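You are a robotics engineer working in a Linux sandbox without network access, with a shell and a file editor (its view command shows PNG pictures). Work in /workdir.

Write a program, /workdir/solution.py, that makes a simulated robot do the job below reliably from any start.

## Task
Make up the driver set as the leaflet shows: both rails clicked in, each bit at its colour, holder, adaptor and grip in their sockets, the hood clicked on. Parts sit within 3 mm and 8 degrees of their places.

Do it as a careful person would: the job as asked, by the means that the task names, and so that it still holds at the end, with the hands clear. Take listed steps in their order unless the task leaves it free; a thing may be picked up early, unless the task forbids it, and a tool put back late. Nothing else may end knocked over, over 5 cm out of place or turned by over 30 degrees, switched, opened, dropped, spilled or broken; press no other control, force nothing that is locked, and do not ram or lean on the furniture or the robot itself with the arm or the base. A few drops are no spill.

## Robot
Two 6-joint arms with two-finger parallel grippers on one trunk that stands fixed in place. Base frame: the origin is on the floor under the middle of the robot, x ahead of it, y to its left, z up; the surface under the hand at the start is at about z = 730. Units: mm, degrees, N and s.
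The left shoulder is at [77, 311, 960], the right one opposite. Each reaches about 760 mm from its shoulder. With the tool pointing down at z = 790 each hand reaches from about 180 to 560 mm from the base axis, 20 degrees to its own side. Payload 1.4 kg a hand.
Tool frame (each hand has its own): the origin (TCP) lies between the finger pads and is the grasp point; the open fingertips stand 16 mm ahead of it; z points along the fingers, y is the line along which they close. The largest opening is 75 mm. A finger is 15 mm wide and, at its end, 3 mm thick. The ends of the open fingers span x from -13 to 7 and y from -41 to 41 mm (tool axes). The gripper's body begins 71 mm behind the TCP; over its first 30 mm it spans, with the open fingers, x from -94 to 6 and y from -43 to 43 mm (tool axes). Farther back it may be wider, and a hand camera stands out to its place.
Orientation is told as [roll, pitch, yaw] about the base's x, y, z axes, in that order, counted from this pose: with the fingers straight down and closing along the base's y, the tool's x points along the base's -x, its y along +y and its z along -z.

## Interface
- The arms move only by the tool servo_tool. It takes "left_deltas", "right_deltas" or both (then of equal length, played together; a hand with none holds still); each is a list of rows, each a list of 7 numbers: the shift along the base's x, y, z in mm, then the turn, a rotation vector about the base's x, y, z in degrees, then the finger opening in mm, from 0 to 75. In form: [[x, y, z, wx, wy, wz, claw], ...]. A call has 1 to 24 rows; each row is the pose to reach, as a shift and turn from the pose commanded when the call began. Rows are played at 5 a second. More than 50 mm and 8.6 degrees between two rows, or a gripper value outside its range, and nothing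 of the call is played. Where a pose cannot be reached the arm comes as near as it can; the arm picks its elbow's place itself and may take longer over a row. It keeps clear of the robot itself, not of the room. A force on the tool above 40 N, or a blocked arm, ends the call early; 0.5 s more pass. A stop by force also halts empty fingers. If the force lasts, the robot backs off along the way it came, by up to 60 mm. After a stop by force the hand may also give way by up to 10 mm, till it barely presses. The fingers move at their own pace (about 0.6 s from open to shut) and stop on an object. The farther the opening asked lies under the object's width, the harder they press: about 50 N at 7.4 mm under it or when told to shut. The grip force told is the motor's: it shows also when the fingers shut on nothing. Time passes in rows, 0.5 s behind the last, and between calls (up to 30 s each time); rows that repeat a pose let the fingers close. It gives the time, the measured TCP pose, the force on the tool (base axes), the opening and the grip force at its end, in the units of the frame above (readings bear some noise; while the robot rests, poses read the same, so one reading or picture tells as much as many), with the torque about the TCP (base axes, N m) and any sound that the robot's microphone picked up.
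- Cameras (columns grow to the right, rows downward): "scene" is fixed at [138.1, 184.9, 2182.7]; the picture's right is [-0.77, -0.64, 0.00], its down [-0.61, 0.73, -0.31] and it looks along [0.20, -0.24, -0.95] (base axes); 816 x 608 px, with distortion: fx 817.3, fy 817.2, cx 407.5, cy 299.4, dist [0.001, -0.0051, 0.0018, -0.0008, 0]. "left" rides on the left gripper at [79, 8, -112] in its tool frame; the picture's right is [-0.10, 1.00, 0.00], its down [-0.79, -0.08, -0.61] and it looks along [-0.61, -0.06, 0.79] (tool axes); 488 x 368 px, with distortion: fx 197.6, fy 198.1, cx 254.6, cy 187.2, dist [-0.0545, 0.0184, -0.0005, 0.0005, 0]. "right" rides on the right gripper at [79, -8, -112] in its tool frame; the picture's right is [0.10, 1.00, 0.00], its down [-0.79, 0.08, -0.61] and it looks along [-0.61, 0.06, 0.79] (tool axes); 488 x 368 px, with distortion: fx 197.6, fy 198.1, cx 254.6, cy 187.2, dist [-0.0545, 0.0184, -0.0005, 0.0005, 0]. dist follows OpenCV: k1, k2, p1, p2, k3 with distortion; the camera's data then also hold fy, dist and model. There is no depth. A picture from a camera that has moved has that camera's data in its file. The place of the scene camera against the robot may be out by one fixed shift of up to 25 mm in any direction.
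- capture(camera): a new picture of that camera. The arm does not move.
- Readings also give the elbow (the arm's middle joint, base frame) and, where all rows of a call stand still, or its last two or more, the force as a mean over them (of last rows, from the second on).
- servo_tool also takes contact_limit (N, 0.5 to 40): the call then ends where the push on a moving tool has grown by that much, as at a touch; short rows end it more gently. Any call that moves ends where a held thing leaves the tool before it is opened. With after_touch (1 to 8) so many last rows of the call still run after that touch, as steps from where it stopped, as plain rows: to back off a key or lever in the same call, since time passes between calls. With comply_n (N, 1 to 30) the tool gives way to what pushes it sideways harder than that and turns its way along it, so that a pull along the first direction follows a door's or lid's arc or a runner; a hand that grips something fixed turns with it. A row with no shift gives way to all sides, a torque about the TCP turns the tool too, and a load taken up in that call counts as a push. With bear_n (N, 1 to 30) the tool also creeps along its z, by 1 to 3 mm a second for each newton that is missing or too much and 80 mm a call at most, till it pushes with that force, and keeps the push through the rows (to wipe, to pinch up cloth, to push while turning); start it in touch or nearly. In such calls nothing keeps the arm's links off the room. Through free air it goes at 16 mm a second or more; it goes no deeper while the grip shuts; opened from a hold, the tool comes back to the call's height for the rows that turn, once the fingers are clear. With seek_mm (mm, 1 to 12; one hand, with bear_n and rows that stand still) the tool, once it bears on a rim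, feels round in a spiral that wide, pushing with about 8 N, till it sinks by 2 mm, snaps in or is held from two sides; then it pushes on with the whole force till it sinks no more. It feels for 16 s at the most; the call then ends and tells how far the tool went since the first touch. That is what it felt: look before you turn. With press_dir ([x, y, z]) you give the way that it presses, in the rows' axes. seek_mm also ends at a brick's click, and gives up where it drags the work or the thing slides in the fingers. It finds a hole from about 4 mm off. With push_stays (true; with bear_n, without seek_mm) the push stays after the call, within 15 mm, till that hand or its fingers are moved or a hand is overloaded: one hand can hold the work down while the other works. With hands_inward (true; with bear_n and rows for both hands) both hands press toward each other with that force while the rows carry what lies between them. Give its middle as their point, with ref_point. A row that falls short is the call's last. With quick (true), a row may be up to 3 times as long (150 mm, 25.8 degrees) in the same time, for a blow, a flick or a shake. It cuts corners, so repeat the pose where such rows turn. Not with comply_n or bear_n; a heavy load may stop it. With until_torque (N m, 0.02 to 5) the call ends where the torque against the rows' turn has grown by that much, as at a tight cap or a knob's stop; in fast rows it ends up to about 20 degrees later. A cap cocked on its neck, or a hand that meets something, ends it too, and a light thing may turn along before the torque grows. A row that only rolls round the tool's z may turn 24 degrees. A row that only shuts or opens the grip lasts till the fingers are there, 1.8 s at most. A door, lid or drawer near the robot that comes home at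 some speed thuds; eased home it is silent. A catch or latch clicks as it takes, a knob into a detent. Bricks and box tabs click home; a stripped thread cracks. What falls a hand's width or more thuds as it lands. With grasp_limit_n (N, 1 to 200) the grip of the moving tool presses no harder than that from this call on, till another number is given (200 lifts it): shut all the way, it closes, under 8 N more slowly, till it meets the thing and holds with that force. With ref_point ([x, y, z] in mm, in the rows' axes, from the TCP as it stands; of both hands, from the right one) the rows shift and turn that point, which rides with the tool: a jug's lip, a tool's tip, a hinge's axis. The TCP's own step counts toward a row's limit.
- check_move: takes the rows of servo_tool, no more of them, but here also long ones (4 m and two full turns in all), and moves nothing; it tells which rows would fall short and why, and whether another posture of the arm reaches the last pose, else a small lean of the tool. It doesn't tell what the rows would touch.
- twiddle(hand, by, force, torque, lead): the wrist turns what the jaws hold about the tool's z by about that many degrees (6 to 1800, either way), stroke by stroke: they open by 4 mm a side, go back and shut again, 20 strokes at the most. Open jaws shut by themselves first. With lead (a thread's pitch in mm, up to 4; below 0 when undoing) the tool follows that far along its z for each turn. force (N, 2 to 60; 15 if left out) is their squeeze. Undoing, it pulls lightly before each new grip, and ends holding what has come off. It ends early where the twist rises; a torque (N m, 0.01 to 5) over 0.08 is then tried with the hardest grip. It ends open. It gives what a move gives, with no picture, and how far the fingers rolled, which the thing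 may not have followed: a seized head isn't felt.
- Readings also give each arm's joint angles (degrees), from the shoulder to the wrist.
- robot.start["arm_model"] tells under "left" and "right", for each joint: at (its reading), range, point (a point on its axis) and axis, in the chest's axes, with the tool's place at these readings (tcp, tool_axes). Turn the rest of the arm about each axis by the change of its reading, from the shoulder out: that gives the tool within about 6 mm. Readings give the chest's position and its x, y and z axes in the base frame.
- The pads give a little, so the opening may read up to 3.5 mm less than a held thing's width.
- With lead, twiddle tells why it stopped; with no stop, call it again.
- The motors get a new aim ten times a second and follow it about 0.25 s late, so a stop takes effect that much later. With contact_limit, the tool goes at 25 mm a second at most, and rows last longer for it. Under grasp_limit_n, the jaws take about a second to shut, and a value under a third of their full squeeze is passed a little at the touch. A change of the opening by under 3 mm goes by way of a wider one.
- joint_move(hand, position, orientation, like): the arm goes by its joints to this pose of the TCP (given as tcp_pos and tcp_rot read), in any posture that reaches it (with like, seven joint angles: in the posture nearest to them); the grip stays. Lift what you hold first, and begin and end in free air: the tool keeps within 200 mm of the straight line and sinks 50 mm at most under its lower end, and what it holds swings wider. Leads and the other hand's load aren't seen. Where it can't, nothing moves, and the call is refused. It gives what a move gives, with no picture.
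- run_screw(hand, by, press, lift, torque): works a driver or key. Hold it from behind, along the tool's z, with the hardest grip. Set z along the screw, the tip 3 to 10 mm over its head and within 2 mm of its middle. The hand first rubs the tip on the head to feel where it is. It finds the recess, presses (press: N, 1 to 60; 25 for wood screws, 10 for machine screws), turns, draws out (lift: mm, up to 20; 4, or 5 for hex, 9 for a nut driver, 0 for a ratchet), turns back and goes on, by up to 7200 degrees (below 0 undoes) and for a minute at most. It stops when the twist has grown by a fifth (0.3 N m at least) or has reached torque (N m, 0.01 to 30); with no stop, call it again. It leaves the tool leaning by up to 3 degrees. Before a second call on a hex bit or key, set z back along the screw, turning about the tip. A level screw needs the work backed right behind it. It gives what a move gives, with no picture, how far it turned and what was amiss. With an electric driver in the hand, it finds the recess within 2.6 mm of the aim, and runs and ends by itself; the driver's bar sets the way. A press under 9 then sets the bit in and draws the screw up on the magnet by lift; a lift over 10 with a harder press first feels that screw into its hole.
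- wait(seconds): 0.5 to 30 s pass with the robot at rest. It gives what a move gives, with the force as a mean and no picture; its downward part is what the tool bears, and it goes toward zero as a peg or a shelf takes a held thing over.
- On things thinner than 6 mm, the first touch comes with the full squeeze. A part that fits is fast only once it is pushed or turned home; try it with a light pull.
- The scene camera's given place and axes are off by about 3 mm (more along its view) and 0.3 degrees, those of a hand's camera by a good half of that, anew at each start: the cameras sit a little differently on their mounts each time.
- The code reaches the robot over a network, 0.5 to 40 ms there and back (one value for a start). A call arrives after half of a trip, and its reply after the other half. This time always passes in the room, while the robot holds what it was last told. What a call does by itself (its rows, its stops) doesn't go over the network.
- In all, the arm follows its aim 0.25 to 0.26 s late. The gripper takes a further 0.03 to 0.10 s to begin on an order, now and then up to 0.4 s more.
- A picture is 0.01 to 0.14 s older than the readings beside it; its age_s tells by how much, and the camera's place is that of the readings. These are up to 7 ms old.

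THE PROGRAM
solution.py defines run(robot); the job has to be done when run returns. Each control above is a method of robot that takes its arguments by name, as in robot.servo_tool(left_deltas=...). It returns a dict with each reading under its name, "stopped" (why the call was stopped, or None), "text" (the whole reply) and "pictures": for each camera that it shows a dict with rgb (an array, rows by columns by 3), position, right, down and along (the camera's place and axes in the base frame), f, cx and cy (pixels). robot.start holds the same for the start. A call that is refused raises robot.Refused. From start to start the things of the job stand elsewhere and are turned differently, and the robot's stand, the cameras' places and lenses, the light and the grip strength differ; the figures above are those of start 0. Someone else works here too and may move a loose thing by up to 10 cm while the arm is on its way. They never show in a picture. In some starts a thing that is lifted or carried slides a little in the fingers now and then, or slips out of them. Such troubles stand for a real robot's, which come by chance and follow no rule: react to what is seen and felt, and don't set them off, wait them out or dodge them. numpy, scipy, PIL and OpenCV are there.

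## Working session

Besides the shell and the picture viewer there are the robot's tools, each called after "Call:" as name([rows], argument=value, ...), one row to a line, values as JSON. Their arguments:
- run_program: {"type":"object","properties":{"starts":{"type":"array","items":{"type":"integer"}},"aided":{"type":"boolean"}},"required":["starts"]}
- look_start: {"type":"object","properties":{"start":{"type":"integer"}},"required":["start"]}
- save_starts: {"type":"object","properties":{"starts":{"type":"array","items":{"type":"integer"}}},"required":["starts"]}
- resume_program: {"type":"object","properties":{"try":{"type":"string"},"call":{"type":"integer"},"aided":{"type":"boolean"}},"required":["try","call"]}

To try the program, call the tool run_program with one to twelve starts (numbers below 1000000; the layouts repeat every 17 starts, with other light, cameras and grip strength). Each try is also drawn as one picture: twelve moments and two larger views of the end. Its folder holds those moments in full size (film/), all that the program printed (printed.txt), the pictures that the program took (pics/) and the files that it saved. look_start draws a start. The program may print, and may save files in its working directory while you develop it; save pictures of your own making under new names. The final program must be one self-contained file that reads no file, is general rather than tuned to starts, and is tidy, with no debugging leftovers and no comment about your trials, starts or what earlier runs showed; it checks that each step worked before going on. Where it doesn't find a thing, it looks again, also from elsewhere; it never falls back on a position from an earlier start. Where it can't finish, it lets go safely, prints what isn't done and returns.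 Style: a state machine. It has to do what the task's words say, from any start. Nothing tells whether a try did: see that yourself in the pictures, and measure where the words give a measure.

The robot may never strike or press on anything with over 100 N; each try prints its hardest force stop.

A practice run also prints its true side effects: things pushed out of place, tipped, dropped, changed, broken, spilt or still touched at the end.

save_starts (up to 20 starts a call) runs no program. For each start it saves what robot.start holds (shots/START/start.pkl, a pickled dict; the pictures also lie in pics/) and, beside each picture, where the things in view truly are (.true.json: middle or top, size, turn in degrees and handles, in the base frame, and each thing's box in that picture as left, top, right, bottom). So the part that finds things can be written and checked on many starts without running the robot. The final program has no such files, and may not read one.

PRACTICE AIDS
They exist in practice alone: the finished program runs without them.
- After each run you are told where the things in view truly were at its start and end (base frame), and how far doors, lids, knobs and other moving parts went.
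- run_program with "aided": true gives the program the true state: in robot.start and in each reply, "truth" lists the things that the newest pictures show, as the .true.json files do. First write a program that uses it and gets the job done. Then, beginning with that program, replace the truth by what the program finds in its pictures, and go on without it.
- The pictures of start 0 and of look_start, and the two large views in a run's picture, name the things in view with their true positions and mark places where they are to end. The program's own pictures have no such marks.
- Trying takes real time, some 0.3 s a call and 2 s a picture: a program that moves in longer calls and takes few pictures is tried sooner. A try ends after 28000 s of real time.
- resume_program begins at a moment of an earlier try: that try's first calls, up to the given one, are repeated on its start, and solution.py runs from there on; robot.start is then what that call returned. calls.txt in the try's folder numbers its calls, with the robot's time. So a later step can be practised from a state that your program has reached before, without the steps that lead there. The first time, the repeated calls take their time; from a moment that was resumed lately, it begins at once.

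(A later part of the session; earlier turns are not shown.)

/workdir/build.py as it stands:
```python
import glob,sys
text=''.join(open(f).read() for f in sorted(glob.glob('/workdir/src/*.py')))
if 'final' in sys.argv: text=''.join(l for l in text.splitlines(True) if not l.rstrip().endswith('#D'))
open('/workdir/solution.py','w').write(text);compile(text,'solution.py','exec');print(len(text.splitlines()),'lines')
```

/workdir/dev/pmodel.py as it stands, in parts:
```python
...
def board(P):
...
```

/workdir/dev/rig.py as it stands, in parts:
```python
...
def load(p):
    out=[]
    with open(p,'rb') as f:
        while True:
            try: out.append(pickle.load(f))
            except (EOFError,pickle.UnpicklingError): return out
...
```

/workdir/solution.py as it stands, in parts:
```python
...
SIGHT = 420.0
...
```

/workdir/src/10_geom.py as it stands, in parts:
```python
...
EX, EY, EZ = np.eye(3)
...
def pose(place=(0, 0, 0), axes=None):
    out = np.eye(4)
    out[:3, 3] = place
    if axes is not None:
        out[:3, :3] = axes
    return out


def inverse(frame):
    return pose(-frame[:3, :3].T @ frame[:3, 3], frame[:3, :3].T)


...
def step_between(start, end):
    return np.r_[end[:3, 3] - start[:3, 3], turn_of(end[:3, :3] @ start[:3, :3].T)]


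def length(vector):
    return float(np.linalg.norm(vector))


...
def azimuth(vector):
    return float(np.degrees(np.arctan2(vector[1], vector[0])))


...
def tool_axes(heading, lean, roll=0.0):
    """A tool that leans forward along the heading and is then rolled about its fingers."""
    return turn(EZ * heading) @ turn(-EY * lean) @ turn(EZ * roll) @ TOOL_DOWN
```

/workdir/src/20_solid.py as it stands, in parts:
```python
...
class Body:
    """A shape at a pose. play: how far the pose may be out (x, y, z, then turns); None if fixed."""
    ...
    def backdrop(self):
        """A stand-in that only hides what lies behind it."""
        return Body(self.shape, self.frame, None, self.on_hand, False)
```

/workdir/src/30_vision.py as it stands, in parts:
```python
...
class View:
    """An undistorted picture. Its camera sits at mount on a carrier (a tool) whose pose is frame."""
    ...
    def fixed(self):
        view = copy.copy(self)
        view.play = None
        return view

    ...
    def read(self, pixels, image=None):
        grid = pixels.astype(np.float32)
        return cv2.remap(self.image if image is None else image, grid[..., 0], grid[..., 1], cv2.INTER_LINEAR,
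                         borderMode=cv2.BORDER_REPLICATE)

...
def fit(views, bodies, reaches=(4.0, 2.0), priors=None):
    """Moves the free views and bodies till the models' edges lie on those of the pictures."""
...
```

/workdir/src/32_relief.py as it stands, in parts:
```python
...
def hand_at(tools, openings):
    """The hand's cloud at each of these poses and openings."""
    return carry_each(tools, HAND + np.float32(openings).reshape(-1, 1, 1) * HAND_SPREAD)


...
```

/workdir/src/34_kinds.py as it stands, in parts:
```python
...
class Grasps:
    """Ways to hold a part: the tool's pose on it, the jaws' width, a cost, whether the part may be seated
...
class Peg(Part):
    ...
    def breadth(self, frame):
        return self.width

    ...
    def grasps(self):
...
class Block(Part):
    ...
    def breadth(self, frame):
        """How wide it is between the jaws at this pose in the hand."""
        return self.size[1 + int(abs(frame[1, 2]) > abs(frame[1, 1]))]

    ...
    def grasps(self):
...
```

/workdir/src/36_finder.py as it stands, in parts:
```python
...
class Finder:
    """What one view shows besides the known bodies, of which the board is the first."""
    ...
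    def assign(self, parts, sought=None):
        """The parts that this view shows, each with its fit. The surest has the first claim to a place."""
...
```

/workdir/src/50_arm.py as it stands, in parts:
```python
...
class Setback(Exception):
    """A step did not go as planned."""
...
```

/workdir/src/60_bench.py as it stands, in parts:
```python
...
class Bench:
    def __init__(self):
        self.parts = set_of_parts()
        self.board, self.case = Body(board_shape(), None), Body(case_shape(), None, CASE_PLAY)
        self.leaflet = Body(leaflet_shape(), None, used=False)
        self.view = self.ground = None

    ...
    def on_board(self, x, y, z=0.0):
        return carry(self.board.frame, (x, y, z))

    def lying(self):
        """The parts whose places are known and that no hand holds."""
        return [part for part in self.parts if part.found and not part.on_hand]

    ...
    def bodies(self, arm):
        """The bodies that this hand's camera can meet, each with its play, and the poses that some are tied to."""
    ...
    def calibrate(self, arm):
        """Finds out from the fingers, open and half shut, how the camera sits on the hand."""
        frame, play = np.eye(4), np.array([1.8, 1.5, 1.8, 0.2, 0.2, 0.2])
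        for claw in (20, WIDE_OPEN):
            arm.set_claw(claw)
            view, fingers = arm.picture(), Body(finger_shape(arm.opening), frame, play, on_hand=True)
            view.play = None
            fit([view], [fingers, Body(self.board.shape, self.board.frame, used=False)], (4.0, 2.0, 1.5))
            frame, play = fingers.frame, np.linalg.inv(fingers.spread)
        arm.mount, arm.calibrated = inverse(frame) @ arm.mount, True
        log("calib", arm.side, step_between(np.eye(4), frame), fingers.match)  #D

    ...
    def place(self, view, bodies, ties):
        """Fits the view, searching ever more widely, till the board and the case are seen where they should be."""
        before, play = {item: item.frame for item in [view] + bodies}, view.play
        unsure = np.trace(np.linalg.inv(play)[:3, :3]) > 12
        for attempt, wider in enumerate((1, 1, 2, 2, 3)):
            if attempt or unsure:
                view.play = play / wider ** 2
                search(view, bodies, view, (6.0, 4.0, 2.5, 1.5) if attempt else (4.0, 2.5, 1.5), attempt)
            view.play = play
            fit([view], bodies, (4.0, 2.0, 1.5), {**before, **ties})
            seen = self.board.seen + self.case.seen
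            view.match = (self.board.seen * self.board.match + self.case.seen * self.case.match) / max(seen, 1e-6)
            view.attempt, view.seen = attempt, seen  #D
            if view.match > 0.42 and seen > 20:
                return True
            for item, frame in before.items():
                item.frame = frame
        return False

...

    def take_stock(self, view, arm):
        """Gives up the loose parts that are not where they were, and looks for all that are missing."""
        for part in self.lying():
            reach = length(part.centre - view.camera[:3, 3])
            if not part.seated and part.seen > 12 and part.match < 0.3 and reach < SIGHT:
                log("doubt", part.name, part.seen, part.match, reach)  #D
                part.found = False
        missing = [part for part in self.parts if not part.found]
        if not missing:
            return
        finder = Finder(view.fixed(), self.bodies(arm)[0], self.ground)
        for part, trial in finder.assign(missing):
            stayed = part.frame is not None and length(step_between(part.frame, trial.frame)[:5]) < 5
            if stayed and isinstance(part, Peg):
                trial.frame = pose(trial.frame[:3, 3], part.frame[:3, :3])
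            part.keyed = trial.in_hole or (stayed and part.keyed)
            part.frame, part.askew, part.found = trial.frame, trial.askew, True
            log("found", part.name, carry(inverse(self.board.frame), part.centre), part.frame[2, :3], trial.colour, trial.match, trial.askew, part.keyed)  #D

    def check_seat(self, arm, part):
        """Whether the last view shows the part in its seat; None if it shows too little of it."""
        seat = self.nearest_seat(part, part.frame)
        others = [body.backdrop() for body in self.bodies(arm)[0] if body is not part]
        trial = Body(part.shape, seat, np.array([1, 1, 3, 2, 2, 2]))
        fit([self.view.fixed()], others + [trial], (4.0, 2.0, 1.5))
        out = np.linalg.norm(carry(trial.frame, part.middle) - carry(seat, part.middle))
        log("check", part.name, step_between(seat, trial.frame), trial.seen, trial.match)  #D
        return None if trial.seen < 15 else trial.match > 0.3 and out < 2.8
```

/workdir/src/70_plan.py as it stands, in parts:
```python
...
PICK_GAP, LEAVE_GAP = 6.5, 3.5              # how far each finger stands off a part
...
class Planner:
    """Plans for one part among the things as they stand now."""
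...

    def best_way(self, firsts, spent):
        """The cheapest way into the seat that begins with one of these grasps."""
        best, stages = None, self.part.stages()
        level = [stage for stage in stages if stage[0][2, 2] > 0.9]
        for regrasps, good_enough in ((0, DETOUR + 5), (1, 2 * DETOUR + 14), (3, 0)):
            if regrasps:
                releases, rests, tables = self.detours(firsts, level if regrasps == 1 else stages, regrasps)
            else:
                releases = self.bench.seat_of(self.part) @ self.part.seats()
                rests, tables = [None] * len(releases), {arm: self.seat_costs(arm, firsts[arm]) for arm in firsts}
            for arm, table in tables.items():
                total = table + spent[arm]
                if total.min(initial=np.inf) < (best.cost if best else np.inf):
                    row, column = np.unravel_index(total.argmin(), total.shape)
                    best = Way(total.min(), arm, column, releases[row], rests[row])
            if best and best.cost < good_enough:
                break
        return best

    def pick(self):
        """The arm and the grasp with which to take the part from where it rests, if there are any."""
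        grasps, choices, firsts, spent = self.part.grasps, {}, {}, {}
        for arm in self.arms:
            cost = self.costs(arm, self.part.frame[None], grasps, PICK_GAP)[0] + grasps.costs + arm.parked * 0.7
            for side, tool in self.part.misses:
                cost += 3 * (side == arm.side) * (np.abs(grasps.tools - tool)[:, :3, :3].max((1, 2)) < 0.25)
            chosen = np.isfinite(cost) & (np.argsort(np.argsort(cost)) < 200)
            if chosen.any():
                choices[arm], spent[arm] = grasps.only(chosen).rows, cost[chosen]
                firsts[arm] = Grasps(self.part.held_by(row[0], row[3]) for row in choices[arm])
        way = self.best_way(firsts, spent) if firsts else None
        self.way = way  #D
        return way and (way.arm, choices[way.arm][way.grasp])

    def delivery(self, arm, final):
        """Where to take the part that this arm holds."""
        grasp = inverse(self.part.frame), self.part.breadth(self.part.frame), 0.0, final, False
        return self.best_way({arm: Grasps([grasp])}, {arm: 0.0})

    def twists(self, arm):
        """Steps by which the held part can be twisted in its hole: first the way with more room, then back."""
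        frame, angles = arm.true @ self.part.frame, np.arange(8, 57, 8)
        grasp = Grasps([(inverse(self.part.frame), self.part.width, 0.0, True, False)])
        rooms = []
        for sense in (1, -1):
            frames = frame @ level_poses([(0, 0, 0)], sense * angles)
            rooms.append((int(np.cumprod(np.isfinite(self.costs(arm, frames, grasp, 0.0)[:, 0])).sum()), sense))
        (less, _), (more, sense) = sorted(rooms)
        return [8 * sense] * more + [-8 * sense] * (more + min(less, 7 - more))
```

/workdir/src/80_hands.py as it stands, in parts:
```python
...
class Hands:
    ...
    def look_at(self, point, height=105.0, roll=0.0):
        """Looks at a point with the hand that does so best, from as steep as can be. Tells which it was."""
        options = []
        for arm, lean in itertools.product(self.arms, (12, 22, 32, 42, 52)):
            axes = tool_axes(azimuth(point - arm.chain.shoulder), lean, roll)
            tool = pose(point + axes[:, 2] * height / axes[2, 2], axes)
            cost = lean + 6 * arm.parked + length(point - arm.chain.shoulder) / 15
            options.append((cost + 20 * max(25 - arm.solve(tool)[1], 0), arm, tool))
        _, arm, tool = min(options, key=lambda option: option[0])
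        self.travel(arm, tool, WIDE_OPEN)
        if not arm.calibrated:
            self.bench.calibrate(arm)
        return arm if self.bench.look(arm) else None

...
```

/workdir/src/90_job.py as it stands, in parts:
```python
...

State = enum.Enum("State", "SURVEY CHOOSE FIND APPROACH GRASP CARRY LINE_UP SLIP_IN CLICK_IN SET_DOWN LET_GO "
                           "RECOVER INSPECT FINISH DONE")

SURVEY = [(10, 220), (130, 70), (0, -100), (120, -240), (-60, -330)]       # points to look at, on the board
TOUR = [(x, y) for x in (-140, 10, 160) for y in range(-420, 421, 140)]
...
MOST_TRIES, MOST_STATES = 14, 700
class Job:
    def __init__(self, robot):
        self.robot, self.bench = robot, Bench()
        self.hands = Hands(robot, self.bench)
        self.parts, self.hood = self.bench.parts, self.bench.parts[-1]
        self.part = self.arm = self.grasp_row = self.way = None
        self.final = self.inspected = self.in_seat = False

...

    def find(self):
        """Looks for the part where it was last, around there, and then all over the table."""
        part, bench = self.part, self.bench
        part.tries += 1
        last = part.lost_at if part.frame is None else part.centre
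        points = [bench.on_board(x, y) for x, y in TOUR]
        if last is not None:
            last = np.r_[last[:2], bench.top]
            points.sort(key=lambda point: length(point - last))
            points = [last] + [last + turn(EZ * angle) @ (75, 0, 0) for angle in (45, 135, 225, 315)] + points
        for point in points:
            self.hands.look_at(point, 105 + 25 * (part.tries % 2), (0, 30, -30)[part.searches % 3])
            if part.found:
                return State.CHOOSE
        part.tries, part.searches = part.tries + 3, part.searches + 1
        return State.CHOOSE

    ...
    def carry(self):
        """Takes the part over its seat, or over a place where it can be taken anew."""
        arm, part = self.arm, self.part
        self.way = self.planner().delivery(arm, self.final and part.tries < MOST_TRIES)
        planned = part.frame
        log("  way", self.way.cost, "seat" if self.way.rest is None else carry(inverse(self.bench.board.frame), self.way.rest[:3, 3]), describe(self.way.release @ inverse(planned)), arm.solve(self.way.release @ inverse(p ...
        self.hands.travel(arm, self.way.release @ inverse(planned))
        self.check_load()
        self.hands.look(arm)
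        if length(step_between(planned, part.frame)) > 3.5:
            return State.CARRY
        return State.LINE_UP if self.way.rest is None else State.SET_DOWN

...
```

```bash
cd /workdir; python3 - <<'EOF'
p='/workdir/src/60_bench.py';s=open(p).read()
old=s[s.index("    def take_stock("):s.index("    def check_seat(")]
s=s.replace(old,'''    def take_stock(self, view, arm):
        """Looks for the parts that are missing, and anew for those that do not fit where they were."""
        doubted = [part for part in self.lying() if not part.seated and part.seen > 12
                   and part.match < 0.3 + min(part.seen, 100) / 250 and length(part.centre - view.camera[:3, 3]) < SIGHT]
        missing = doubted + [part for part in self.parts if not part.found]
        for part in doubted:
            log("doubt", part.name, part.seen, part.match)  #D
            part.found = False
        if not missing:
            return
        finder = Finder(view.fixed(), self.bodies(arm)[0], self.ground)
        for part, trial in finder.assign(missing, self.sought):
            stayed = part.frame is not None and length(step_between(part.frame, trial.frame)[:5]) < 5
            if stayed and isinstance(part, Peg):
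                trial.frame = pose(trial.frame[:3, 3], part.frame[:3, :3])
            part.keyed = trial.in_hole or (stayed and part.keyed)
            part.frame, part.askew, part.found = trial.frame, trial.askew, True
            log("found", part.name, carry(inverse(self.board.frame), part.centre), part.frame[2, :3], trial.colour, trial.match, trial.askew, part.keyed)  #D
        for part in doubted:
            if not part.found and part.match > 0.3:
                part.found = all(length(other.centre - part.centre) > 30 for other in self.lying()
                                 if other.name == part.name)

''')
s=s.replace("self.view = self.ground = None","self.view = self.ground = self.sought = None")
s=s.replace("fit([view], [fingers, Body(self.board.shape, self.board.frame, used=False)], (4.0, 2.0, 1.5))",
 "fit([view], [fingers, self.board.backdrop(), self.case.backdrop(), self.leaflet], (4.0, 2.0, 1.5))")
s=s.replace("if view.match > 0.42 and seen > 20:","if view.match > 0.46 and seen > 20:")
open(p,'w').write(s)

p='/workdir/src/70_plan.py';s=open(p).read()
s=s.replace('''    def best_way(self, firsts, spent):
        """The cheapest way into the seat that begins with one of these grasps."""
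        best, stages = None, self.part.stages()
        level = [stage for stage in stages if stage[0][2, 2] > 0.9]
''','''    def best_way(self, firsts, spent, stages):
        """The cheapest way into the seat that begins with one of these grasps."""
        best, level = None, [stage for stage in stages if stage[0][2, 2] > 0.9] or stages
''')
s=s.replace("way = self.best_way(firsts, spent) if firsts else None","way = self.best_way(firsts, spent, self.part.stages()) if firsts else None")
old=s[s.index("    def delivery("):s.index("    def twists(")]
s=s.replace(old,'''    def delivery(self, arm, final):
        """Where to take the part that this arm holds. If all else fails, it is laid down as it hangs."""
        part, hanging = self.part, pose(axes=(arm.true @ self.part.frame)[:3, :3])
        firsts = {arm: Grasps([(inverse(part.frame), part.breadth(part.frame), 0.0, final, False)])}
        hand = hand_at(hanging @ firsts[arm].tools, [arm.opening + 2 * LEAVE_GAP])[0] - 4 * EZ
        hanging[2, 3] = -np.vstack([hand, carry(hanging, part.shape.cloud)])[:, 2].min()
        return (self.best_way(firsts, {arm: 0.0}, part.stages())
                or self.best_way(firsts, {arm: 0.0}, [(hanging, hanging)]))

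''')
open(p,'w').write(s)

p='/workdir/src/80_hands.py';s=open(p).read()
s=s.replace('''            axes = tool_axes(azimuth(point - arm.chain.shoulder), lean, roll)
            tool = pose(point + axes[:, 2] * height / axes[2, 2], axes)
''','''            axes = tool_axes(azimuth(point - arm.chain.shoulder), lean, roll)
            tool = pose(point + axes[:, 2] * height / axes[2, 2] - 25 * axes[:, 0] * (1, 1, 0), axes)
''')
open(p,'w').write(s)

p='/workdir/src/90_job.py';s=open(p).read()
s=s.replace('''"SURVEY CHOOSE FIND APPROACH GRASP CARRY LINE_UP SLIP_IN CLICK_IN SET_DOWN LET_GO "
                           "RECOVER INSPECT FINISH DONE")''','''"LOCATE CHOOSE SURVEY FIND APPROACH GRASP CARRY LINE_UP SLIP_IN CLICK_IN SET_DOWN "
                           "LET_GO RECOVER INSPECT FINISH DONE")''')
s=s.replace("SURVEY = [(10, 220), (130, 70), (0, -100), (120, -240), (-60, -330)]       # points to look at, on the board",
 "SURVEY = [(10, 230), (140, 80), (140, -100), (-20, -140), (110, -290), (-60, -320)]     # points on the board")
old=s[s.index("        self.final = self.inspected"):s.index("    def find(")]
s=s.replace(old,'''        self.final = self.inspected = self.in_seat = self.giving_up = False
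        self.unseen = list(SURVEY)

    def run(self):
        state = State.LOCATE
        for count in range(MOST_STATES + 20):
            self.giving_up = count > MOST_STATES
            log(state.name, self.part and self.part.name, self.arm and self.arm.side)  #D
            try:
                state = getattr(self, state.name.lower())()
            except (Setback, self.robot.Refused) as trouble:
                log("SETBACK", trouble)  #D
                state = State.RECOVER
            if state is State.DONE:
                break
        undone = [part.name for part in self.parts if not part.seated]
        print("Not in place: " + ", ".join(undone) if undone else "The set is made up.")

    def planner(self):
        return Planner(self.bench, self.hands.arms, self.part)

    def locate(self):
        """Finds the board from afar, by whichever camera shows it."""
        for camera in ("scene", "left", "right") * 2:
            if self.bench.locate(View(self.robot.capture(camera=camera)["pictures"][camera])):
                return State.CHOOSE
        return State.DONE

    def choose(self):
        """Takes up the next part in the leaflet's order, once it is known where everything is."""
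        waiting = [part for part in self.parts if not part.seated]
        possible = [part for part in waiting if part.tries < MOST_TRIES and (part.rail is None or part.rail.seated)
                    and (part is not self.hood or len(waiting) == 1)]
        if not possible or self.giving_up:
            return State.FINISH
        if self.unseen:
            return State.SURVEY
        lost = [part for part in waiting if not part.found and not part.searches]
        self.part = self.bench.sought = (lost + possible)[0]
        if not self.part.found:
            return State.FIND
        return State.INSPECT if self.part is self.hood and not self.inspected else State.APPROACH

    def survey(self):
        """Looks at the next stretch of the board from near by."""
        self.hands.look_at(self.bench.on_board(*self.unseen.pop(0)))
        return State.CHOOSE

''')
s=s.replace('''        self.way = self.planner().delivery(arm, self.final and part.tries < MOST_TRIES)
''','''        self.way = self.planner().delivery(arm, self.final and part.tries < MOST_TRIES and not self.giving_up)
        if self.way is None:
            raise Setback("there is no room for the part")
''')
open(p,'w').write(s)
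EOF
python3 build.py
```

```text
2044 lines
```

Call:
run_program(starts=[1,0], aided=true)

```text
start 1: the program ran to its end; ended at 123 s after 768 calls; force stops 0; side effects: none; picture: runs/015_start1/film.png
truly, at the start (base frame, mm): red collar bit middle [510.0, 180.0, 765.0], turned -90.0 degrees; orange collar bit middle [450.0, 140.0, 765.0], turned -90.0 degrees; yellow collar bit middle [510.0, 100.0, 765.0], turned -90.0 degrees; green collar bit middle [450.0, 220.0, 765.0], turned -90.0 degrees; blue collar bit middle [450.0, 100.0, 765.0], turned -90.0 degrees; purple collar bit middle [510.0, 140.0, 765.0], turned -90.0 degrees; pink collar bit middle [450.0, 180.0, 765.0], turned -90.0 degrees; white collar bit middle [510.0, 220.0, 765.0], turned -90.0 degrees; silver bit holder middle [435.0, -315.0, 767.0], turned -90.0 degrees; gold socket adaptor middle [356.0, -278.0, 752.0], turned -84.0 degrees; stubby grip middle [412.0, -364.0, 765.0], turned 132.0 degrees; bit rail middle [645.0, -58.0, 747.0], turned 115.0 degrees; bit rail middle [594.0, -197.0, 747.0], turned 99.0 degrees; clear hood middle [530.0, -335.0, 770.0], turned -90.0 degrees; driver case middle [470.0, -80.0, 749.0], turned -90.0 degrees; driver set board middle [510.0, -80.0, 742.0], turned -90.0 degrees
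truly, at the end (base frame, mm): red collar bit middle [510.0, 180.0, 765.0], turned -90.0 degrees; orange collar bit middle [450.0, 140.0, 765.0], turned -90.0 degrees; yellow collar bit middle [510.0, 100.0, 765.0], turned -90.0 degrees; green collar bit middle [450.0, 220.0, 765.0], turned -90.0 degrees; blue collar bit middle [450.0, 100.0, 765.0], turned -90.0 degrees; purple collar bit middle [510.0, 140.0, 765.0], turned -90.0 degrees; pink collar bit middle [450.0, 180.0, 765.0], turned -90.0 degrees; white collar bit middle [510.0, 220.0, 765.0], turned -90.0 degrees; silver bit holder middle [435.0, -315.0, 767.0], turned -90.0 degrees; gold socket adaptor middle [356.0, -278.0, 752.0], turned -84.0 degrees; stubby grip middle [412.0, -364.0, 765.0], turned 132.0 degrees; bit rail middle [645.0, -58.0, 747.0], turned 115.0 degrees; bit rail middle [594.0, -197.0, 747.0], turned 99.0 degrees; clear hood middle [530.0, -335.0, 770.0], turned -90.0 degrees; driver case middle [470.0, -80.0, 749.0], turned -90.0 degrees; driver set board middle [510.0, -80.0, 742.0], turned -90.0 degrees
Not in place: rail, rail, red bit, orange bit, yellow bit, green bit, blue bit, purple bit, pink bit, white bit, holder, adaptor, grip, hood

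start 0: the program ran to its end; ended at 5058 s after 2396 calls; force stops 0; side effects: bit holder is still touched; picture: runs/015_start0/film.png
truly, at the start (base frame, mm): red collar bit middle [560.0, 130.0, 765.0], turned -90.0 degrees; orange collar bit middle [500.0, 90.0, 765.0], turned -90.0 degrees; yellow collar bit middle [560.0, 50.0, 765.0], turned -90.0 degrees; green collar bit middle [500.0, 170.0, 765.0], turned -90.0 degrees; blue collar bit middle [500.0, 50.0, 765.0], turned -90.0 degrees; purple collar bit middle [560.0, 90.0, 765.0], turned -90.0 degrees; pink collar bit middle [500.0, 130.0, 765.0], turned -90.0 degrees; white collar bit middle [560.0, 170.0, 765.0], turned -90.0 degrees; silver bit holder middle [485.0, -365.0, 767.0], turned -90.0 degrees; gold socket adaptor middle [499.0, -265.0, 762.0], turned 141.0 degrees; stubby grip middle [502.0, -405.0, 765.0], turned -43.0 degrees; bit rail middle [679.0, -61.0, 747.0], turned 165.0 degrees; bit rail middle [694.0, -204.0, 747.0], turned 148.0 degrees; clear hood middle [657.0, -386.0, 770.0], turned -97.0 degrees; blue plug middle [508.0, 572.0, 736.0], turned -90.0 degrees; slip printer middle [675.0, 640.0, 794.0], turned -90.0 degrees
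truly, at the end (base frame, mm): red collar bit middle [558.0, 127.0, 765.0], turned -90.0 degrees; orange collar bit middle [498.0, 87.0, 765.0], turned -90.0 degrees; yellow collar bit middle [558.0, 47.0, 765.0], turned -90.0 degrees; green collar bit middle [498.0, 167.0, 765.0], turned -90.0 degrees; blue collar bit middle [498.0, 47.0, 765.0], turned -90.0 degrees; purple collar bit middle [558.0, 87.0, 765.0], turned -90.0 degrees; pink collar bit middle [498.0, 127.0, 765.0], turned -90.0 degrees; white collar bit middle [558.0, 167.0, 765.0], turned -90.0 degrees; silver bit holder middle [461.0, -44.0, 829.0], turned 135.0 degrees; gold socket adaptor middle [521.0, -287.0, 746.0], turned -126.0 degrees; stubby grip middle [501.0, -408.0, 765.0], turned -43.0 degrees; bit rail middle [425.0, -311.0, 747.0], turned -177.0 degrees; bit rail middle [386.0, -70.0, 737.0], turned -90.0 degrees; clear hood middle [656.0, -389.0, 770.0], turned -97.0 degrees; driver case middle [478.0, -134.0, 753.0], turned -78.0 degrees; driver set board middle [558.0, -133.0, 742.0], turned -90.0 degrees
Not in place: rail, rail, red bit, orange bit, yellow bit, green bit, blue bit, purple bit, pink bit, white bit, holder, adaptor, grip, hood
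```

```bash
cd /workdir; head -60 runs/015_start1/out.txt | cut -c1-170; echo ...; head -130 runs/015_start0/out.txt | cut -c1-170
```

```text
0 LOCATE None None
1 board [477.3 -77.1 735.1] 0.54
1 leaflet [239.9 90.9 -10.0 -0.19 1.11 -2.9] 0.88
1 CHOOSE None None
1 SURVEY None None
6 calib left [-0.43 -0.63 -1.21 -0.03 -0.01 0.04] 1.00
7   look l  m 0.84 n 926 a 0 
7 found purple bit [39.9 220.4 24.7] [0.00 -0.00 1.00] 0.94 0.97 False True
7 found pink bit [-20.2 260.1 24.7] [0.00 0.00 1.00] 0.93 0.96 False True
7 found white bit [40.1 300.3 24.8] [0.00 0.00 1.00] 0.77 0.97 False True
7 found orange bit [-20.1 220.2 24.7] [0.00 0.00 1.00] 0.68 0.84 False True
7 found red bit [39.8 260.4 24.7] [0.00 0.00 1.00] 0.77 0.80 False True
7 found green bit [-20.3 300.2 24.8] [0.00 0.00 1.00] 1.00 0.54 False True
7 found yellow bit [40.1 179.4 24.8] [-0.00 -0.00 1.00] 0.85 0.59 False True
7 CHOOSE None None
7 SURVEY None None
9   look l  m 0.85 n 517 a 0 
9 found rail [175.1 22.6 7.1] [-0.00 -0.00 1.00] 0.89 0.93 False False
9 CHOOSE None None
9 SURVEY None None
15 calib right [-1.9 -0.32 1.6 0.13 0.03 -0.16] 0.85
16   look r  m 0.90 n 449 a 0 
16 found rail [124.2 -117.2 7.0] [0.00 -0.00 1.00] 1.42 1.00 False False
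16 CHOOSE None None
16 SURVEY None None
18   look r  m 0.89 n 932 a 0 
18 found holder [-35.2 -235.0 27.0] [-0.00 0.00 1.00] 0.67 0.96 False True
18 found hood [60.5 -255.4 29.9] [-0.00 0.00 1.00] 1.50 0.98 False False
18 CHOOSE None None
18 SURVEY None None
20   look r  m 1.00 n 64 a 0 
20 CHOOSE None None
20 SURVEY None None
22   look r  m 0.89 n 416 a 0 
22 found adaptor [-114.0 -197.4 12.5] [-0.00 0.00 1.00] 0.92 0.66 False False
22 found grip [-58.5 -284.0 25.0] [-0.00 -0.00 1.00] 0.37 0.83 False False
22 CHOOSE None None
22 FIND blue bit None
24   look r  m 0.85 n 129 a 0 
26   look r  m 0.92 n 461 a 0 
28   look r  m 0.87 n 561 a 0 
30   look r  m 0.90 n 493 a 0 
31 SETBACK the hand fell short
31 RECOVER blue bit None
33 CHOOSE blue bit None
33 FIND blue bit None
35   look r  m 0.85 n 129 a 0 
37   look r  m 0.91 n 466 a 0 
39   look r  m 0.87 n 550 a 0 
41   look r  m 0.90 n 502 a 0 
42 SETBACK the hand fell short
42 RECOVER blue bit None
44 CHOOSE blue bit None
44 FIND blue bit None
46   look r  m 0.85 n 124 a 0 
48   look r  m 0.91 n 462 a 0 
50   look r  m 0.86 n 558 a 0 
52   look r  m 0.89 n 498 a 0 
53 SETBACK the hand fell short
53 RECOVER blue bit None
...
0 LOCATE None None
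1 board [513.4 -143.9 740.7] 0.79
1 leaflet [234.8 -14.4 -10.0 0.26 0.89 1.23] 0.92
1 CHOOSE None None
1 SURVEY None None
6 calib left [-0.97 -1.10 1.48 0.17 -0.03 0.05] 0.97
7   look l  m 0.88 n 932 a 0 
7 found white bit [40.0 300.1 24.7] [-0.00 0.00 1.00] 0.92 0.97 False True
7 found purple bit [39.8 220.1 24.7] [0.00 0.00 1.00] 1.07 0.92 False True
7 found pink bit [-20.4 260.1 24.7] [0.00 0.00 1.00] 0.94 0.92 False True
7 found red bit [39.8 260.1 24.7] [0.00 0.00 1.00] 0.78 0.91 False True
7 found orange bit [-20.3 220.0 24.7] [0.00 0.00 1.00] 0.94 0.81 False True
7 found blue bit [-19.7 179.7 24.8] [-0.00 -0.00 1.00] 0.71 0.79 False True
7 found green bit [-20.6 300.2 24.7] [0.00 0.00 1.00] 0.84 0.67 False True
7 found yellow bit [40.2 180.1 24.8] [0.00 0.00 1.00] 0.93 0.51 False True
7 CHOOSE None None
7 SURVEY None None
9   look l  m 0.89 n 645 a 0 
9 found rail [159.5 69.3 6.9] [0.00 0.00 1.00] 1.02 0.81 False False
9 CHOOSE None None
9 SURVEY None None
15 calib right [-0.20 -1.5 0.08 -0.03 0.08 0.06] 0.85
16   look r  m 0.81 n 384 a 0 
16 found rail [173.8 -74.1 7.1] [0.00 -0.00 1.00] 1.14 0.87 False False
16 found hood [137.0 -256.1 29.9] [-0.00 0.00 1.00] 1.50 0.81 False False
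16 CHOOSE None None
16 SURVEY None None
18   look r  m 0.87 n 852 a 0 
18 found holder [-35.2 -235.0 27.0] [-0.00 0.00 1.00] 0.60 0.94 False True
18 found adaptor [-20.5 -134.8 22.5] [0.00 -0.00 1.00] 1.42 0.76 False False
18 found grip [-18.2 -275.3 25.0] [0.00 -0.00 1.00] 0.12 0.77 False False
18 CHOOSE None None
18 SURVEY None None
20   look r  m 0.94 n 29 a 0 
20 CHOOSE None None
20 SURVEY None None
22   look r  m 0.86 n 332 a 0 
22 CHOOSE None None
22 APPROACH rail None
22   pick right l42 t21 False [38.1]
24   look r  m 0.98 n 28 a 0 
24 GRASP rail right
26   look r  m 0.76 n 381 a 0 
26   align [0.76 0.86 -3.5 -0.14 -0.13 0.19] 2.57
28   look r  m 0.63 n 400 a 0 
28   align [-0.65 0.72 -0.40 -0.61 -0.07 0.31] 0.75
31   shut 14.80 [-1.8 -0.00 35.0]
33   look r  m 0.98 n 31 a 0 held 0.34
33 slid rail [-4.7 0.15 0.80 0.28 -2.1 0.00] 0.34 0.87
33 CARRY rail right
33   way 8.73 [-136.0 60.0 -10.0] l40 t0 [101.4]
36   look r  m 0.88 n 506 a 0 held 0.52
36 SET_DOWN rail right
38   look r  m 0.78 n 258 a 0 held 0.46
38   align [0.89 2.4 2.2 0.14 -0.14 0.05] 0.85
40   look r  m 0.78 n 265 a 0 held 0.43
40   align [0.48 2.1 1.9 0.10 -0.11 0.19] 0.72
41 LET_GO rail right
45   look r  m 0.90 n 484 a 0 
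45 found rail [-136.3 57.9 -3.0] [-0.00 0.00 1.00] 0.51 0.90 False False
45 CHOOSE rail right
45 APPROACH rail right
45   pick right l27 t0 True [116.6]
47   look r  m 0.89 n 498 a 0 
47 GRASP rail right
49   look r  m 0.75 n 242 a 0 
49   align [4.6 4.9 -7.4 0.34 -0.64 0.85] 6.96
51   look r  m 0.73 n 257 a 0 
51   align [-2.3 1.10 -6.2 -0.52 0.13 -0.29] 4.67
53   look r  m 0.75 n 251 a 0 
53   align [-4.9 0.86 -3.0 -1.8 1.11 -0.86] 4.07
55   look r  m 0.76 n 246 a 0 
55   align [-4.2 -0.19 -3.1 0.28 1.08 1.42] 3.69
56   shut 3.90 [3.1 0.00 31.5]
56 SETBACK the jaws are empty
56 RECOVER rail right
58 CHOOSE rail right
58 FIND rail right
60   look r  m 0.90 n 443 a 0 
62   look r  m 0.84 n 684 a 0 
64   look r  m 0.85 n 344 a 0 
64 found rail [-130.1 63.7 -3.0] [-0.00 0.00 1.00] 0.47 0.88 False False
64 CHOOSE rail right
64 APPROACH rail right
64   pick right l20 t14 False [84.7]
66   look r  m 0.89 n 501 a 0 
66 GRASP rail right
68   look r  m 0.73 n 189 a 0 
68   align [0.66 3.7 -13.3 0.68 -0.61 1.00] 9.68
70   look r  m 0.65 n 136 a 0 
70   align [-4.1 2.1 -2.5 -0.08 -0.04 0.49] 3.68
72   look r  m 0.69 n 126 a 0 
72   align [-0.66 1.09 -1.8 -0.53 -1.10 -0.76] 1.56
74   look r  m 0.69 n 136 a 0 
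74   align [-1.20 1.5 -0.68 0.49 -0.16 -3.0] 1.52
77   shut 13.40 [3.1 -0.00 21.0]
79   look r  m 0.88 n 498 a 0 held 0.11
79 slid rail [0.17 0.32 3.0 0.51 8.7 0.03] 0.11 0.30
79 slid rail [-0.45 -0.04 20.8 0.12 9.7 -0.17] 0.30 0.34
79 CARRY rail right
79   way 8.57 [-170.0 60.0 -10.0] l37 t0 [70.3]
82   look r  m 0.86 n 506 a 0 held 0.36
82 slid rail [-0.50 0.12 -5.3 -0.08 -3.2 -0.21] 0.36 0.43
82 slid rail [0.19 0.01 -1.9 0.05 -0.68 -0.07] 0.43 0.45
82 CARRY rail right
82   way 8.41 [-170.0 60.0 -10.0] l33 t0 [79.8]
84   look r  m 0.83 n 487 a 0 held 0.45
84 SET_DOWN rail right
86   look r  m 0.73 n 160 a 0 held 0.44
86 slid rail [-0.38 -0.09 2.3 0.05 0.65 0.33] 0.44 0.44
86   align [2.5 1.16 3.2 0.96 -1.25 0.35] 1.45
88   look r  m 0.77 n 185 a 0 held 0.44
88   align [-1.6 0.96 -1.10 0.75 -0.14 -0.33] 0.68
89 LET_GO rail right
93   look r  m 0.88 n 478 a 0 
93 CHOOSE rail right
93 FIND rail right
95   look r  m 0.87 n 379 a 0 
95 found rail [-191.8 52.8 -2.0] [-0.00 1.00 -0.00] 0.39 0.61 False False
95 CHOOSE rail right
95 APPROACH rail right
95   pick right l19 t0 False [102.2]
97   look r  m 0.83 n 364 a 0 
97 doubt rail 79.00 0.61
97 GRASP rail right
99   look r  m 0.74 n 93 a 0 
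99   align [0.71 3.3 1.9 0.44 -0.44 0.62] 2.73
101   look r  m 0.70 n 97 a 0 
101   align [-0.69 1.13 -0.77 -0.28 -0.13 0.54] 1.08
103   look r  m 0.68 n 95 a 0 
```

```bash
cd /workdir; cat dev/calls.py; python3 - <<'EOF'
import sys;sys.path.insert(0,'dev')
from rig import load
for run,ks in (('015_start1',[31]),('015_start0',[46,48,50,52])):
    C=load(f'runs/{run}/calls.pkl')
    for k in ks:
        n,kw,o=C[k];print(run,k,n,{a:(len(b),[round(x,1) for x in b[-1]]) for a,b in kw.items()});print(o['text'][:900]);print()
EOF
```

```text
from lib import *
from rig import load
C=load(f'/workdir/runs/{sys.argv[1]}/calls.pkl');a,b=int(sys.argv[2]),int(sys.argv[3])
for i,(n,kw,o) in enumerate(C):
    if a<=i<=b and n!='capture' and 'text' in o:
        side=kw.get('hand') or ('left' if 'left_deltas' in kw else 'right')
        t=o['text'].split('chest axes')[-1].split('\n',1);t=t[1].replace('\n',' | ')[:150] if len(t)>1 else ''
        print(i,n[:5],side[0],o['t'],len(kw.get(side+'_deltas',[])),o[side+'_tcp_pos'],o[side+'_contact_force'],o[side+'_opening'],t)
015_start1 31 servo_tool {'right_deltas': (9, [-0.2, 141.3, 1.3, -0.2, -0.3, 14.0, 75.0])}
t: 46.7
left_tcp_pos: [353.1, 177.2, 955.0]
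left_tcp_rot: [0.2, -0.5, -0.2]
left_contact_force: [0.5, -0.4, 0.4]
left_moment: [-0.01, -0.01, -0.01]
left_opening: 75.0
left_finger_force: 0.1
left_joint angles: [20.2, 18.9, 0.0, 88.1, 72.7, 90.3, 20.0]
left_elbow: [158.9, 264.1, 1210.1]
right_tcp_pos: [330.2, 42.3, 873.0]
right_tcp_rot: [-1.5, -14.5, 50.5]
right_contact_force: [-4.5, -6.1, -1.7]
right_moment: [0.09, 0.03, -0.03]
right_opening: 75.0
right_finger_force: 0.1
right_joint angles: [52.3, 35.5, 0.0, 81.6, 48.5, 92.0, 1.7]
right_elbow: [166.1, -163.0, 1174.9]
right hand out of reach, approached as far as the arm can: row 4 (row 4: the arm would meet the other arm; short by 9.0 mm and 1.0 degrees)
right joints allow a turn about the tool's z of: [120.0, 0.0]
chest position: [0.0, -0.2, 960.1]
chest axes: [[1.0, 0.0, 0.0], [0.0, 1.0, 0.0], [0.0, 0.0, 1.0]]

015_start0 46 servo_tool {'right_deltas': (7, [-16.1, 11.6, -0.9, -12.7, 0.1, -0.5, 29.0])}
t: 72.5
left_tcp_pos: [333.7, 508.7, 956.7]
left_tcp_rot: [1.0, -0.3, 0.5]
left_contact_force: [0.9, 0.7, -1.1]
left_moment: [0.0, -0.06, 0.01]
left_opening: 75.0
left_finger_force: 0.0
left_joint angles: [-33.1, 23.4, 0.0, 81.5, 74.3, 90.6, -32.5]
left_elbow: [164.9, 367.9, 1202.1]
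right_tcp_pos: [367.7, -90.3, 836.3]
right_tcp_rot: [4.0, -28.1, 85.1]
right_contact_force: [-2.0, -1.1, -0.6]
right_moment: [0.06, -0.01, 0.01]
right_opening: 28.7
right_finger_force: 0.0
right_joint angles: [28.2, 23.3, 0.0, 110.7, 33.3, 64.4, -55.0]
right_elbow: [168.9, -241.0, 1203.1]
right joints allow a turn about the tool's z of: [180.0, -60.0]
chest position: [-0.1, -0.1, 960.0]
chest axes: [[1.0, 0.0, 0.0], [0.0, 1.0, 0.0], [0.0, 0.0, 1.0]]

015_start0 48 servo_tool {'right_deltas': (9, [-3.6, -1.9, -88.8, -0.5, 0.7, -0.2, 29.0])}
t: 75.2
left_tcp_pos: [333.7, 508.7, 956.7]
left_tcp_rot: [1.0, -0.3, 0.5]
left_contact_force: [0.3, 0.3, -1.0]
left_moment: [0.0, -0.02, 0.0]
left_opening: 75.0
left_finger_force: 0.0
left_joint angles: [-33.1, 23.4, 0.0, 81.5, 74.3, 90.7, -32.5]
left_elbow: [164.9, 367.9, 1202.1]
right_tcp_pos: [363.8, -91.8, 759.1]
right_tcp_rot: [5.0, -27.3, 84.2]
right_contact_force: [-2.9, -2.8, 6.9]
right_moment: [-0.06, -0.09, -0.04]
right_opening: 28.6
right_finger_force: 0.1
right_joint angles: [28.4, 33.7, 0.0, 115.9, 18.6, 64.7, -54.4]
right_elbow: [206.0, -221.0, 1180.0]
right joints allow a turn about the tool's z of: [180.0, -60.0]
chest position: [-0.2, -0.1, 960.0]
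chest axes: [[1.0, 0.0, 0.0001], [0.0, 1.0, 0.0], [-0.0001, 0.0, 1.0]]

015_start0 50 servo_tool {'right_deltas': (5, [3.8, 4.0, 1.4, 1.3, -0.4, -0.1, 29.0])}
t: 77.0
left_tcp_pos: [333.7, 508.7, 956.7]
left_tcp_rot: [1.0, -0.3, 0.5]
left_contact_force: [-0.6, 0.1, 0.1]
left_moment: [-0.03, -0.01, 0.01]
left_opening: 75.0
left_finger_force: 0.0
left_joint angles: [-33.1, 23.4, 0.0, 81.5, 74.3, 90.7, -32.5]
left_elbow: [164.9, 367.9, 1202.1]
right_tcp_pos: [370.4, -87.7, 758.8]
right_tcp_rot: [3.8, -28.7, 84.7]
right_contact_force: [-1.1, 0.1, 2.2]
right_moment: [-0.06, 0.03, -0.01]
right_opening: 28.7
right_finger_force: 0.1
right_joint angles: [28.2, 34.0, 0.0, 115.7, 16.8, 64.2, -54.3]
right_elbow: [208.0, -221.1, 1179.1]
right joints allow a turn about the tool's z of: [180.0, -60.0]
chest position: [-0.1, -0.1, 960.0]
chest axes: [[1.0, 0.0, 0.0], [0.0, 1.0, 0.0], [0.0, 0.0, 1.0]]

015_start0 52 servo_tool {'right_deltas': (5, [0.3, 0.7, 1.0, 0.4, 0.3, -0.1, 29.0])}
t: 78.7
left_tcp_pos: [333.7, 508.7, 956.7]
left_tcp_rot: [1.0, -0.3, 0.5]
left_contact_force: [0.5, 0.4, -0.9]
left_moment: [0.0, -0.05, 0.04]
left_opening: 75.0
left_finger_force: 0.0
left_joint angles: [-33.1, 23.4, 0.0, 81.5, 74.3, 90.7, -32.5]
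left_elbow: [164.9, 367.9, 1202.1]
right_tcp_pos: [373.8, -85.6, 754.8]
right_tcp_rot: [3.3, -29.5, 84.9]
right_contact_force: [-2.9, -1.0, 2.3]
right_moment: [-0.01, -0.1, -0.02]
right_opening: 28.7
right_finger_force: 0.1
right_joint angles: [28.1, 34.9, 0.0, 115.6, 15.2, 63.7, -54.3]
right_elbow: [211.1, -219.0, 1176.8]
right joints allow a turn about the tool's z of: [180.0, -60.0]
chest position: [-0.1, -0.1, 960.0]
chest axes: [[1.0, 0.0, 0.0], [0.0, 1.0, 0.0], [0.0, 0.0, 1.0]]
```

```bash
cd /workdir/dev; python3 ds.py 015_start0 '[24,26,33,38,47,49,51,55,68]' 1.3 3
```

```text
(no output)
```

View /workdir/v/a.png

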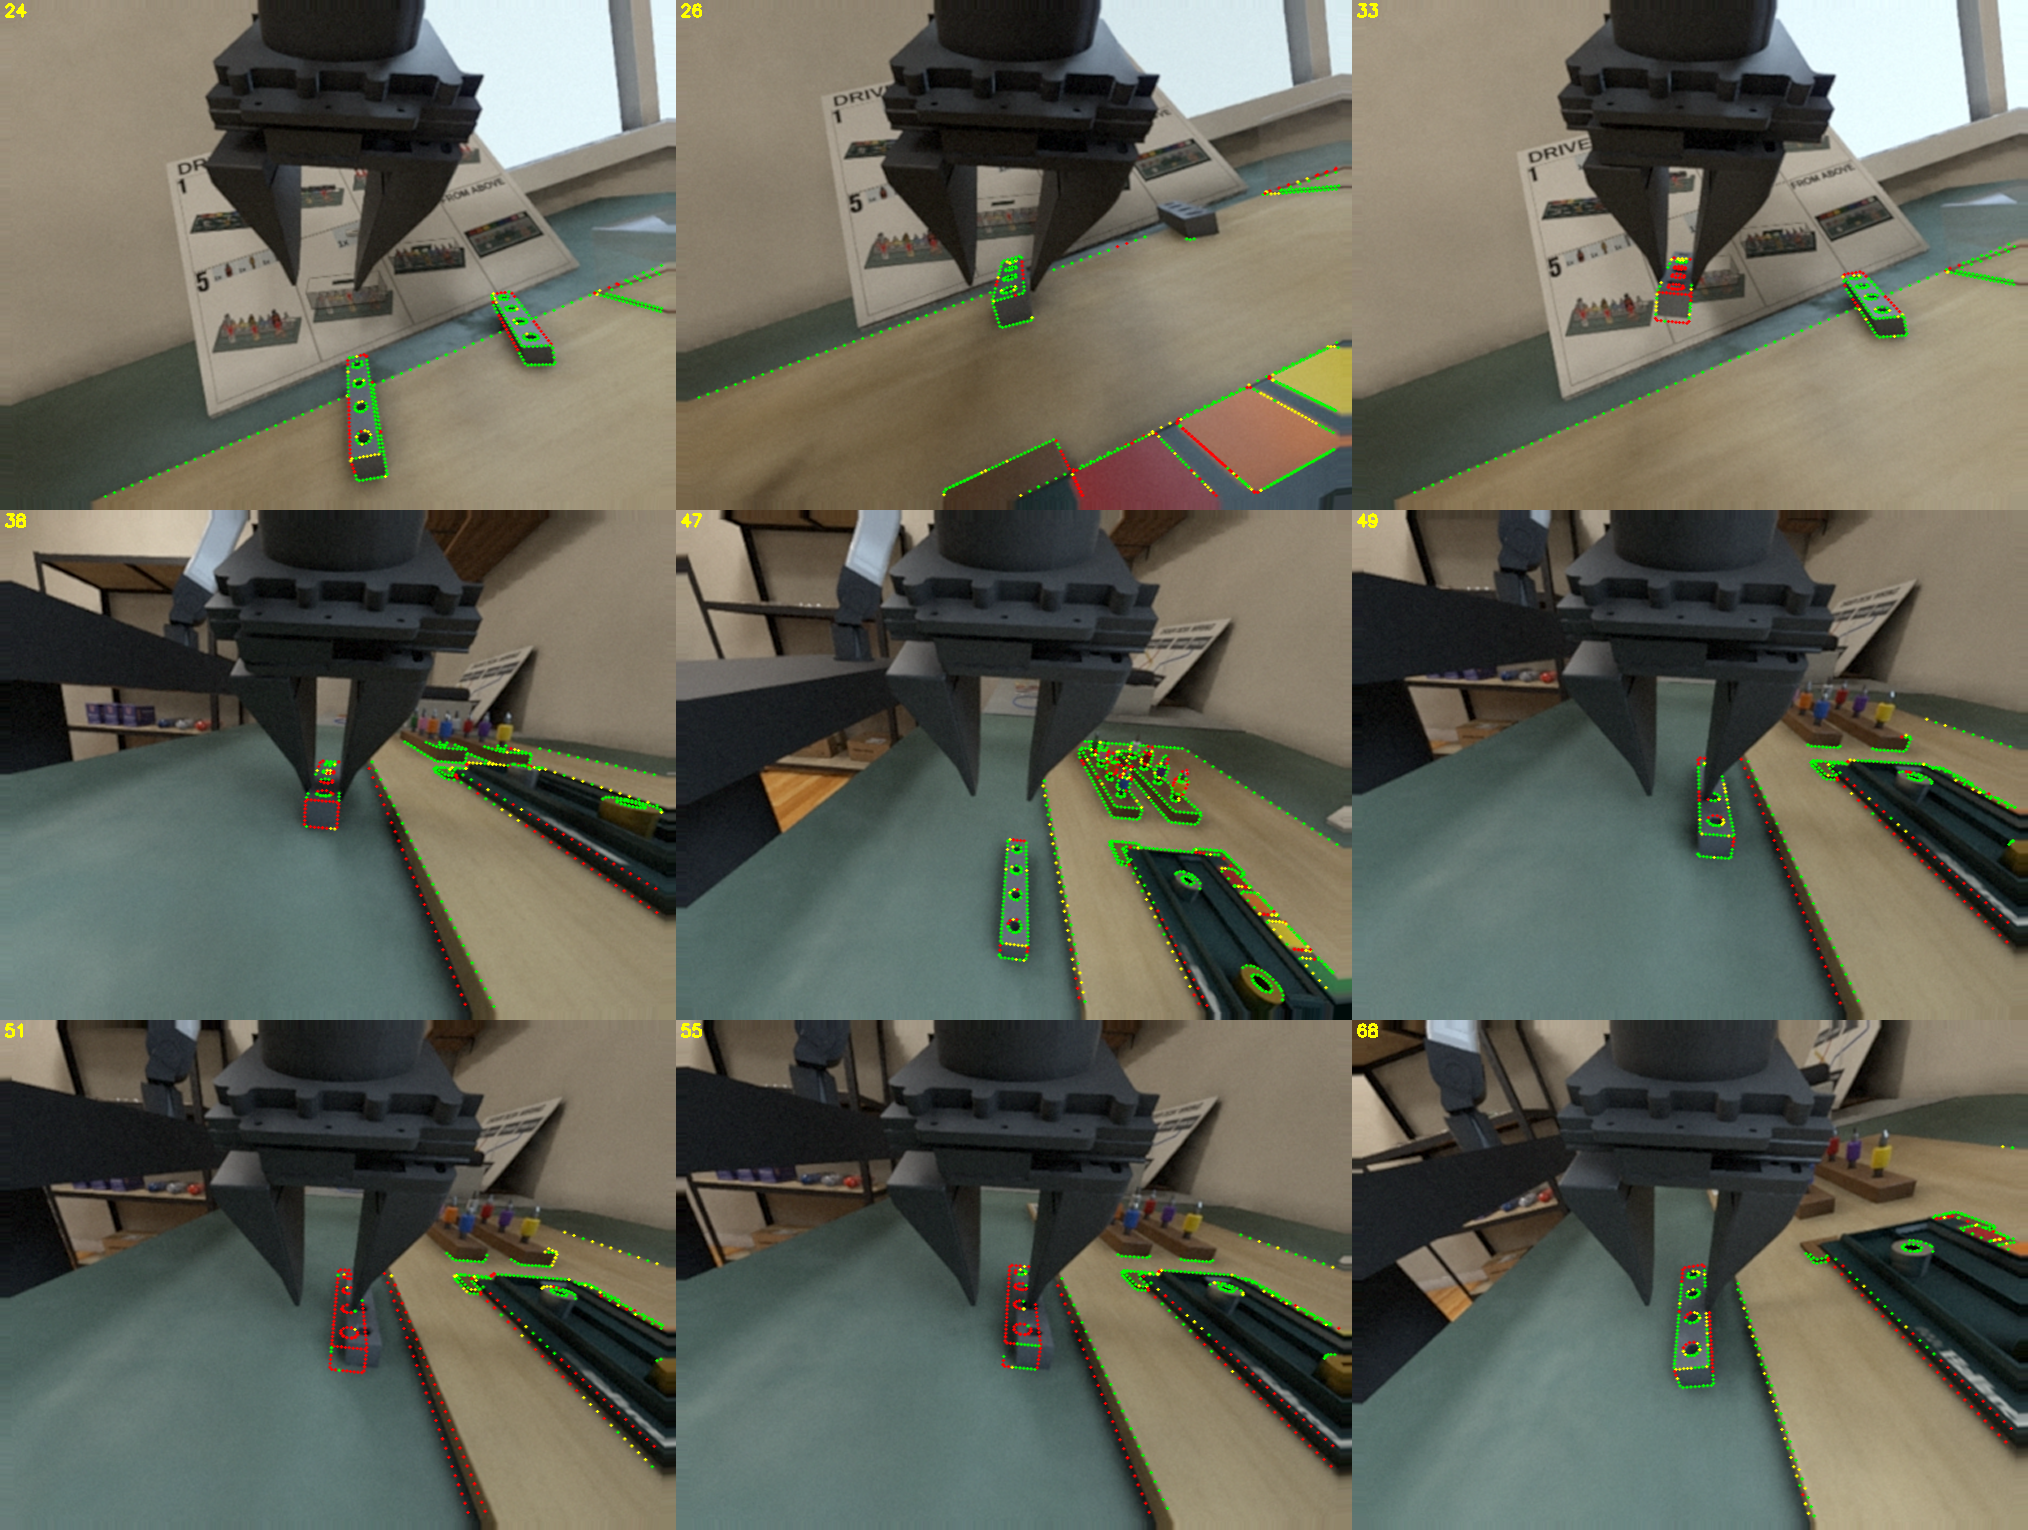

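```bash
cd /workdir; grep -c . runs/015_start0/out.txt; tail -1 runs/015_start0/out.txt; grep SETBACK runs/015_start0/out.txt | cut -d' ' -f3- | cut -c1-60 | sort | uniq -c; grep -E '^[0-9]+ [A-Z_]+ ' runs/015_start0/out.txt | grep -v SETBACK | awk '{print $2,$3}' | sort | uniq -c | sort -rn | head -30; grep -n -E 'LINE_UP|CLICK|SLIP' runs/015_start0/out.txt | head -20
```

```text
2673
2396 END cpu 3077 real 8449
      5 the hand fell short
      2 the jaws are empty
      1 the part does not go down
    317 the picture does not tell where the hand is
    321 RECOVER holder
    320 CARRY holder
     19 CHOOSE rail
     10 APPROACH rail
      9 FIND rail
      7 CHOOSE None
      6 SURVEY None
      6 GRASP rail
      5 CARRY rail
      4 SET_DOWN rail
      4 RECOVER rail
      4 LET_GO rail
      1 SLIP_IN holder
      1 LOCATE None
      1 LINE_UP holder
      1 GRASP holder
      1 END cpu
      1 APPROACH holder
338:368 LINE_UP holder right
343:372 SLIP_IN holder right
```

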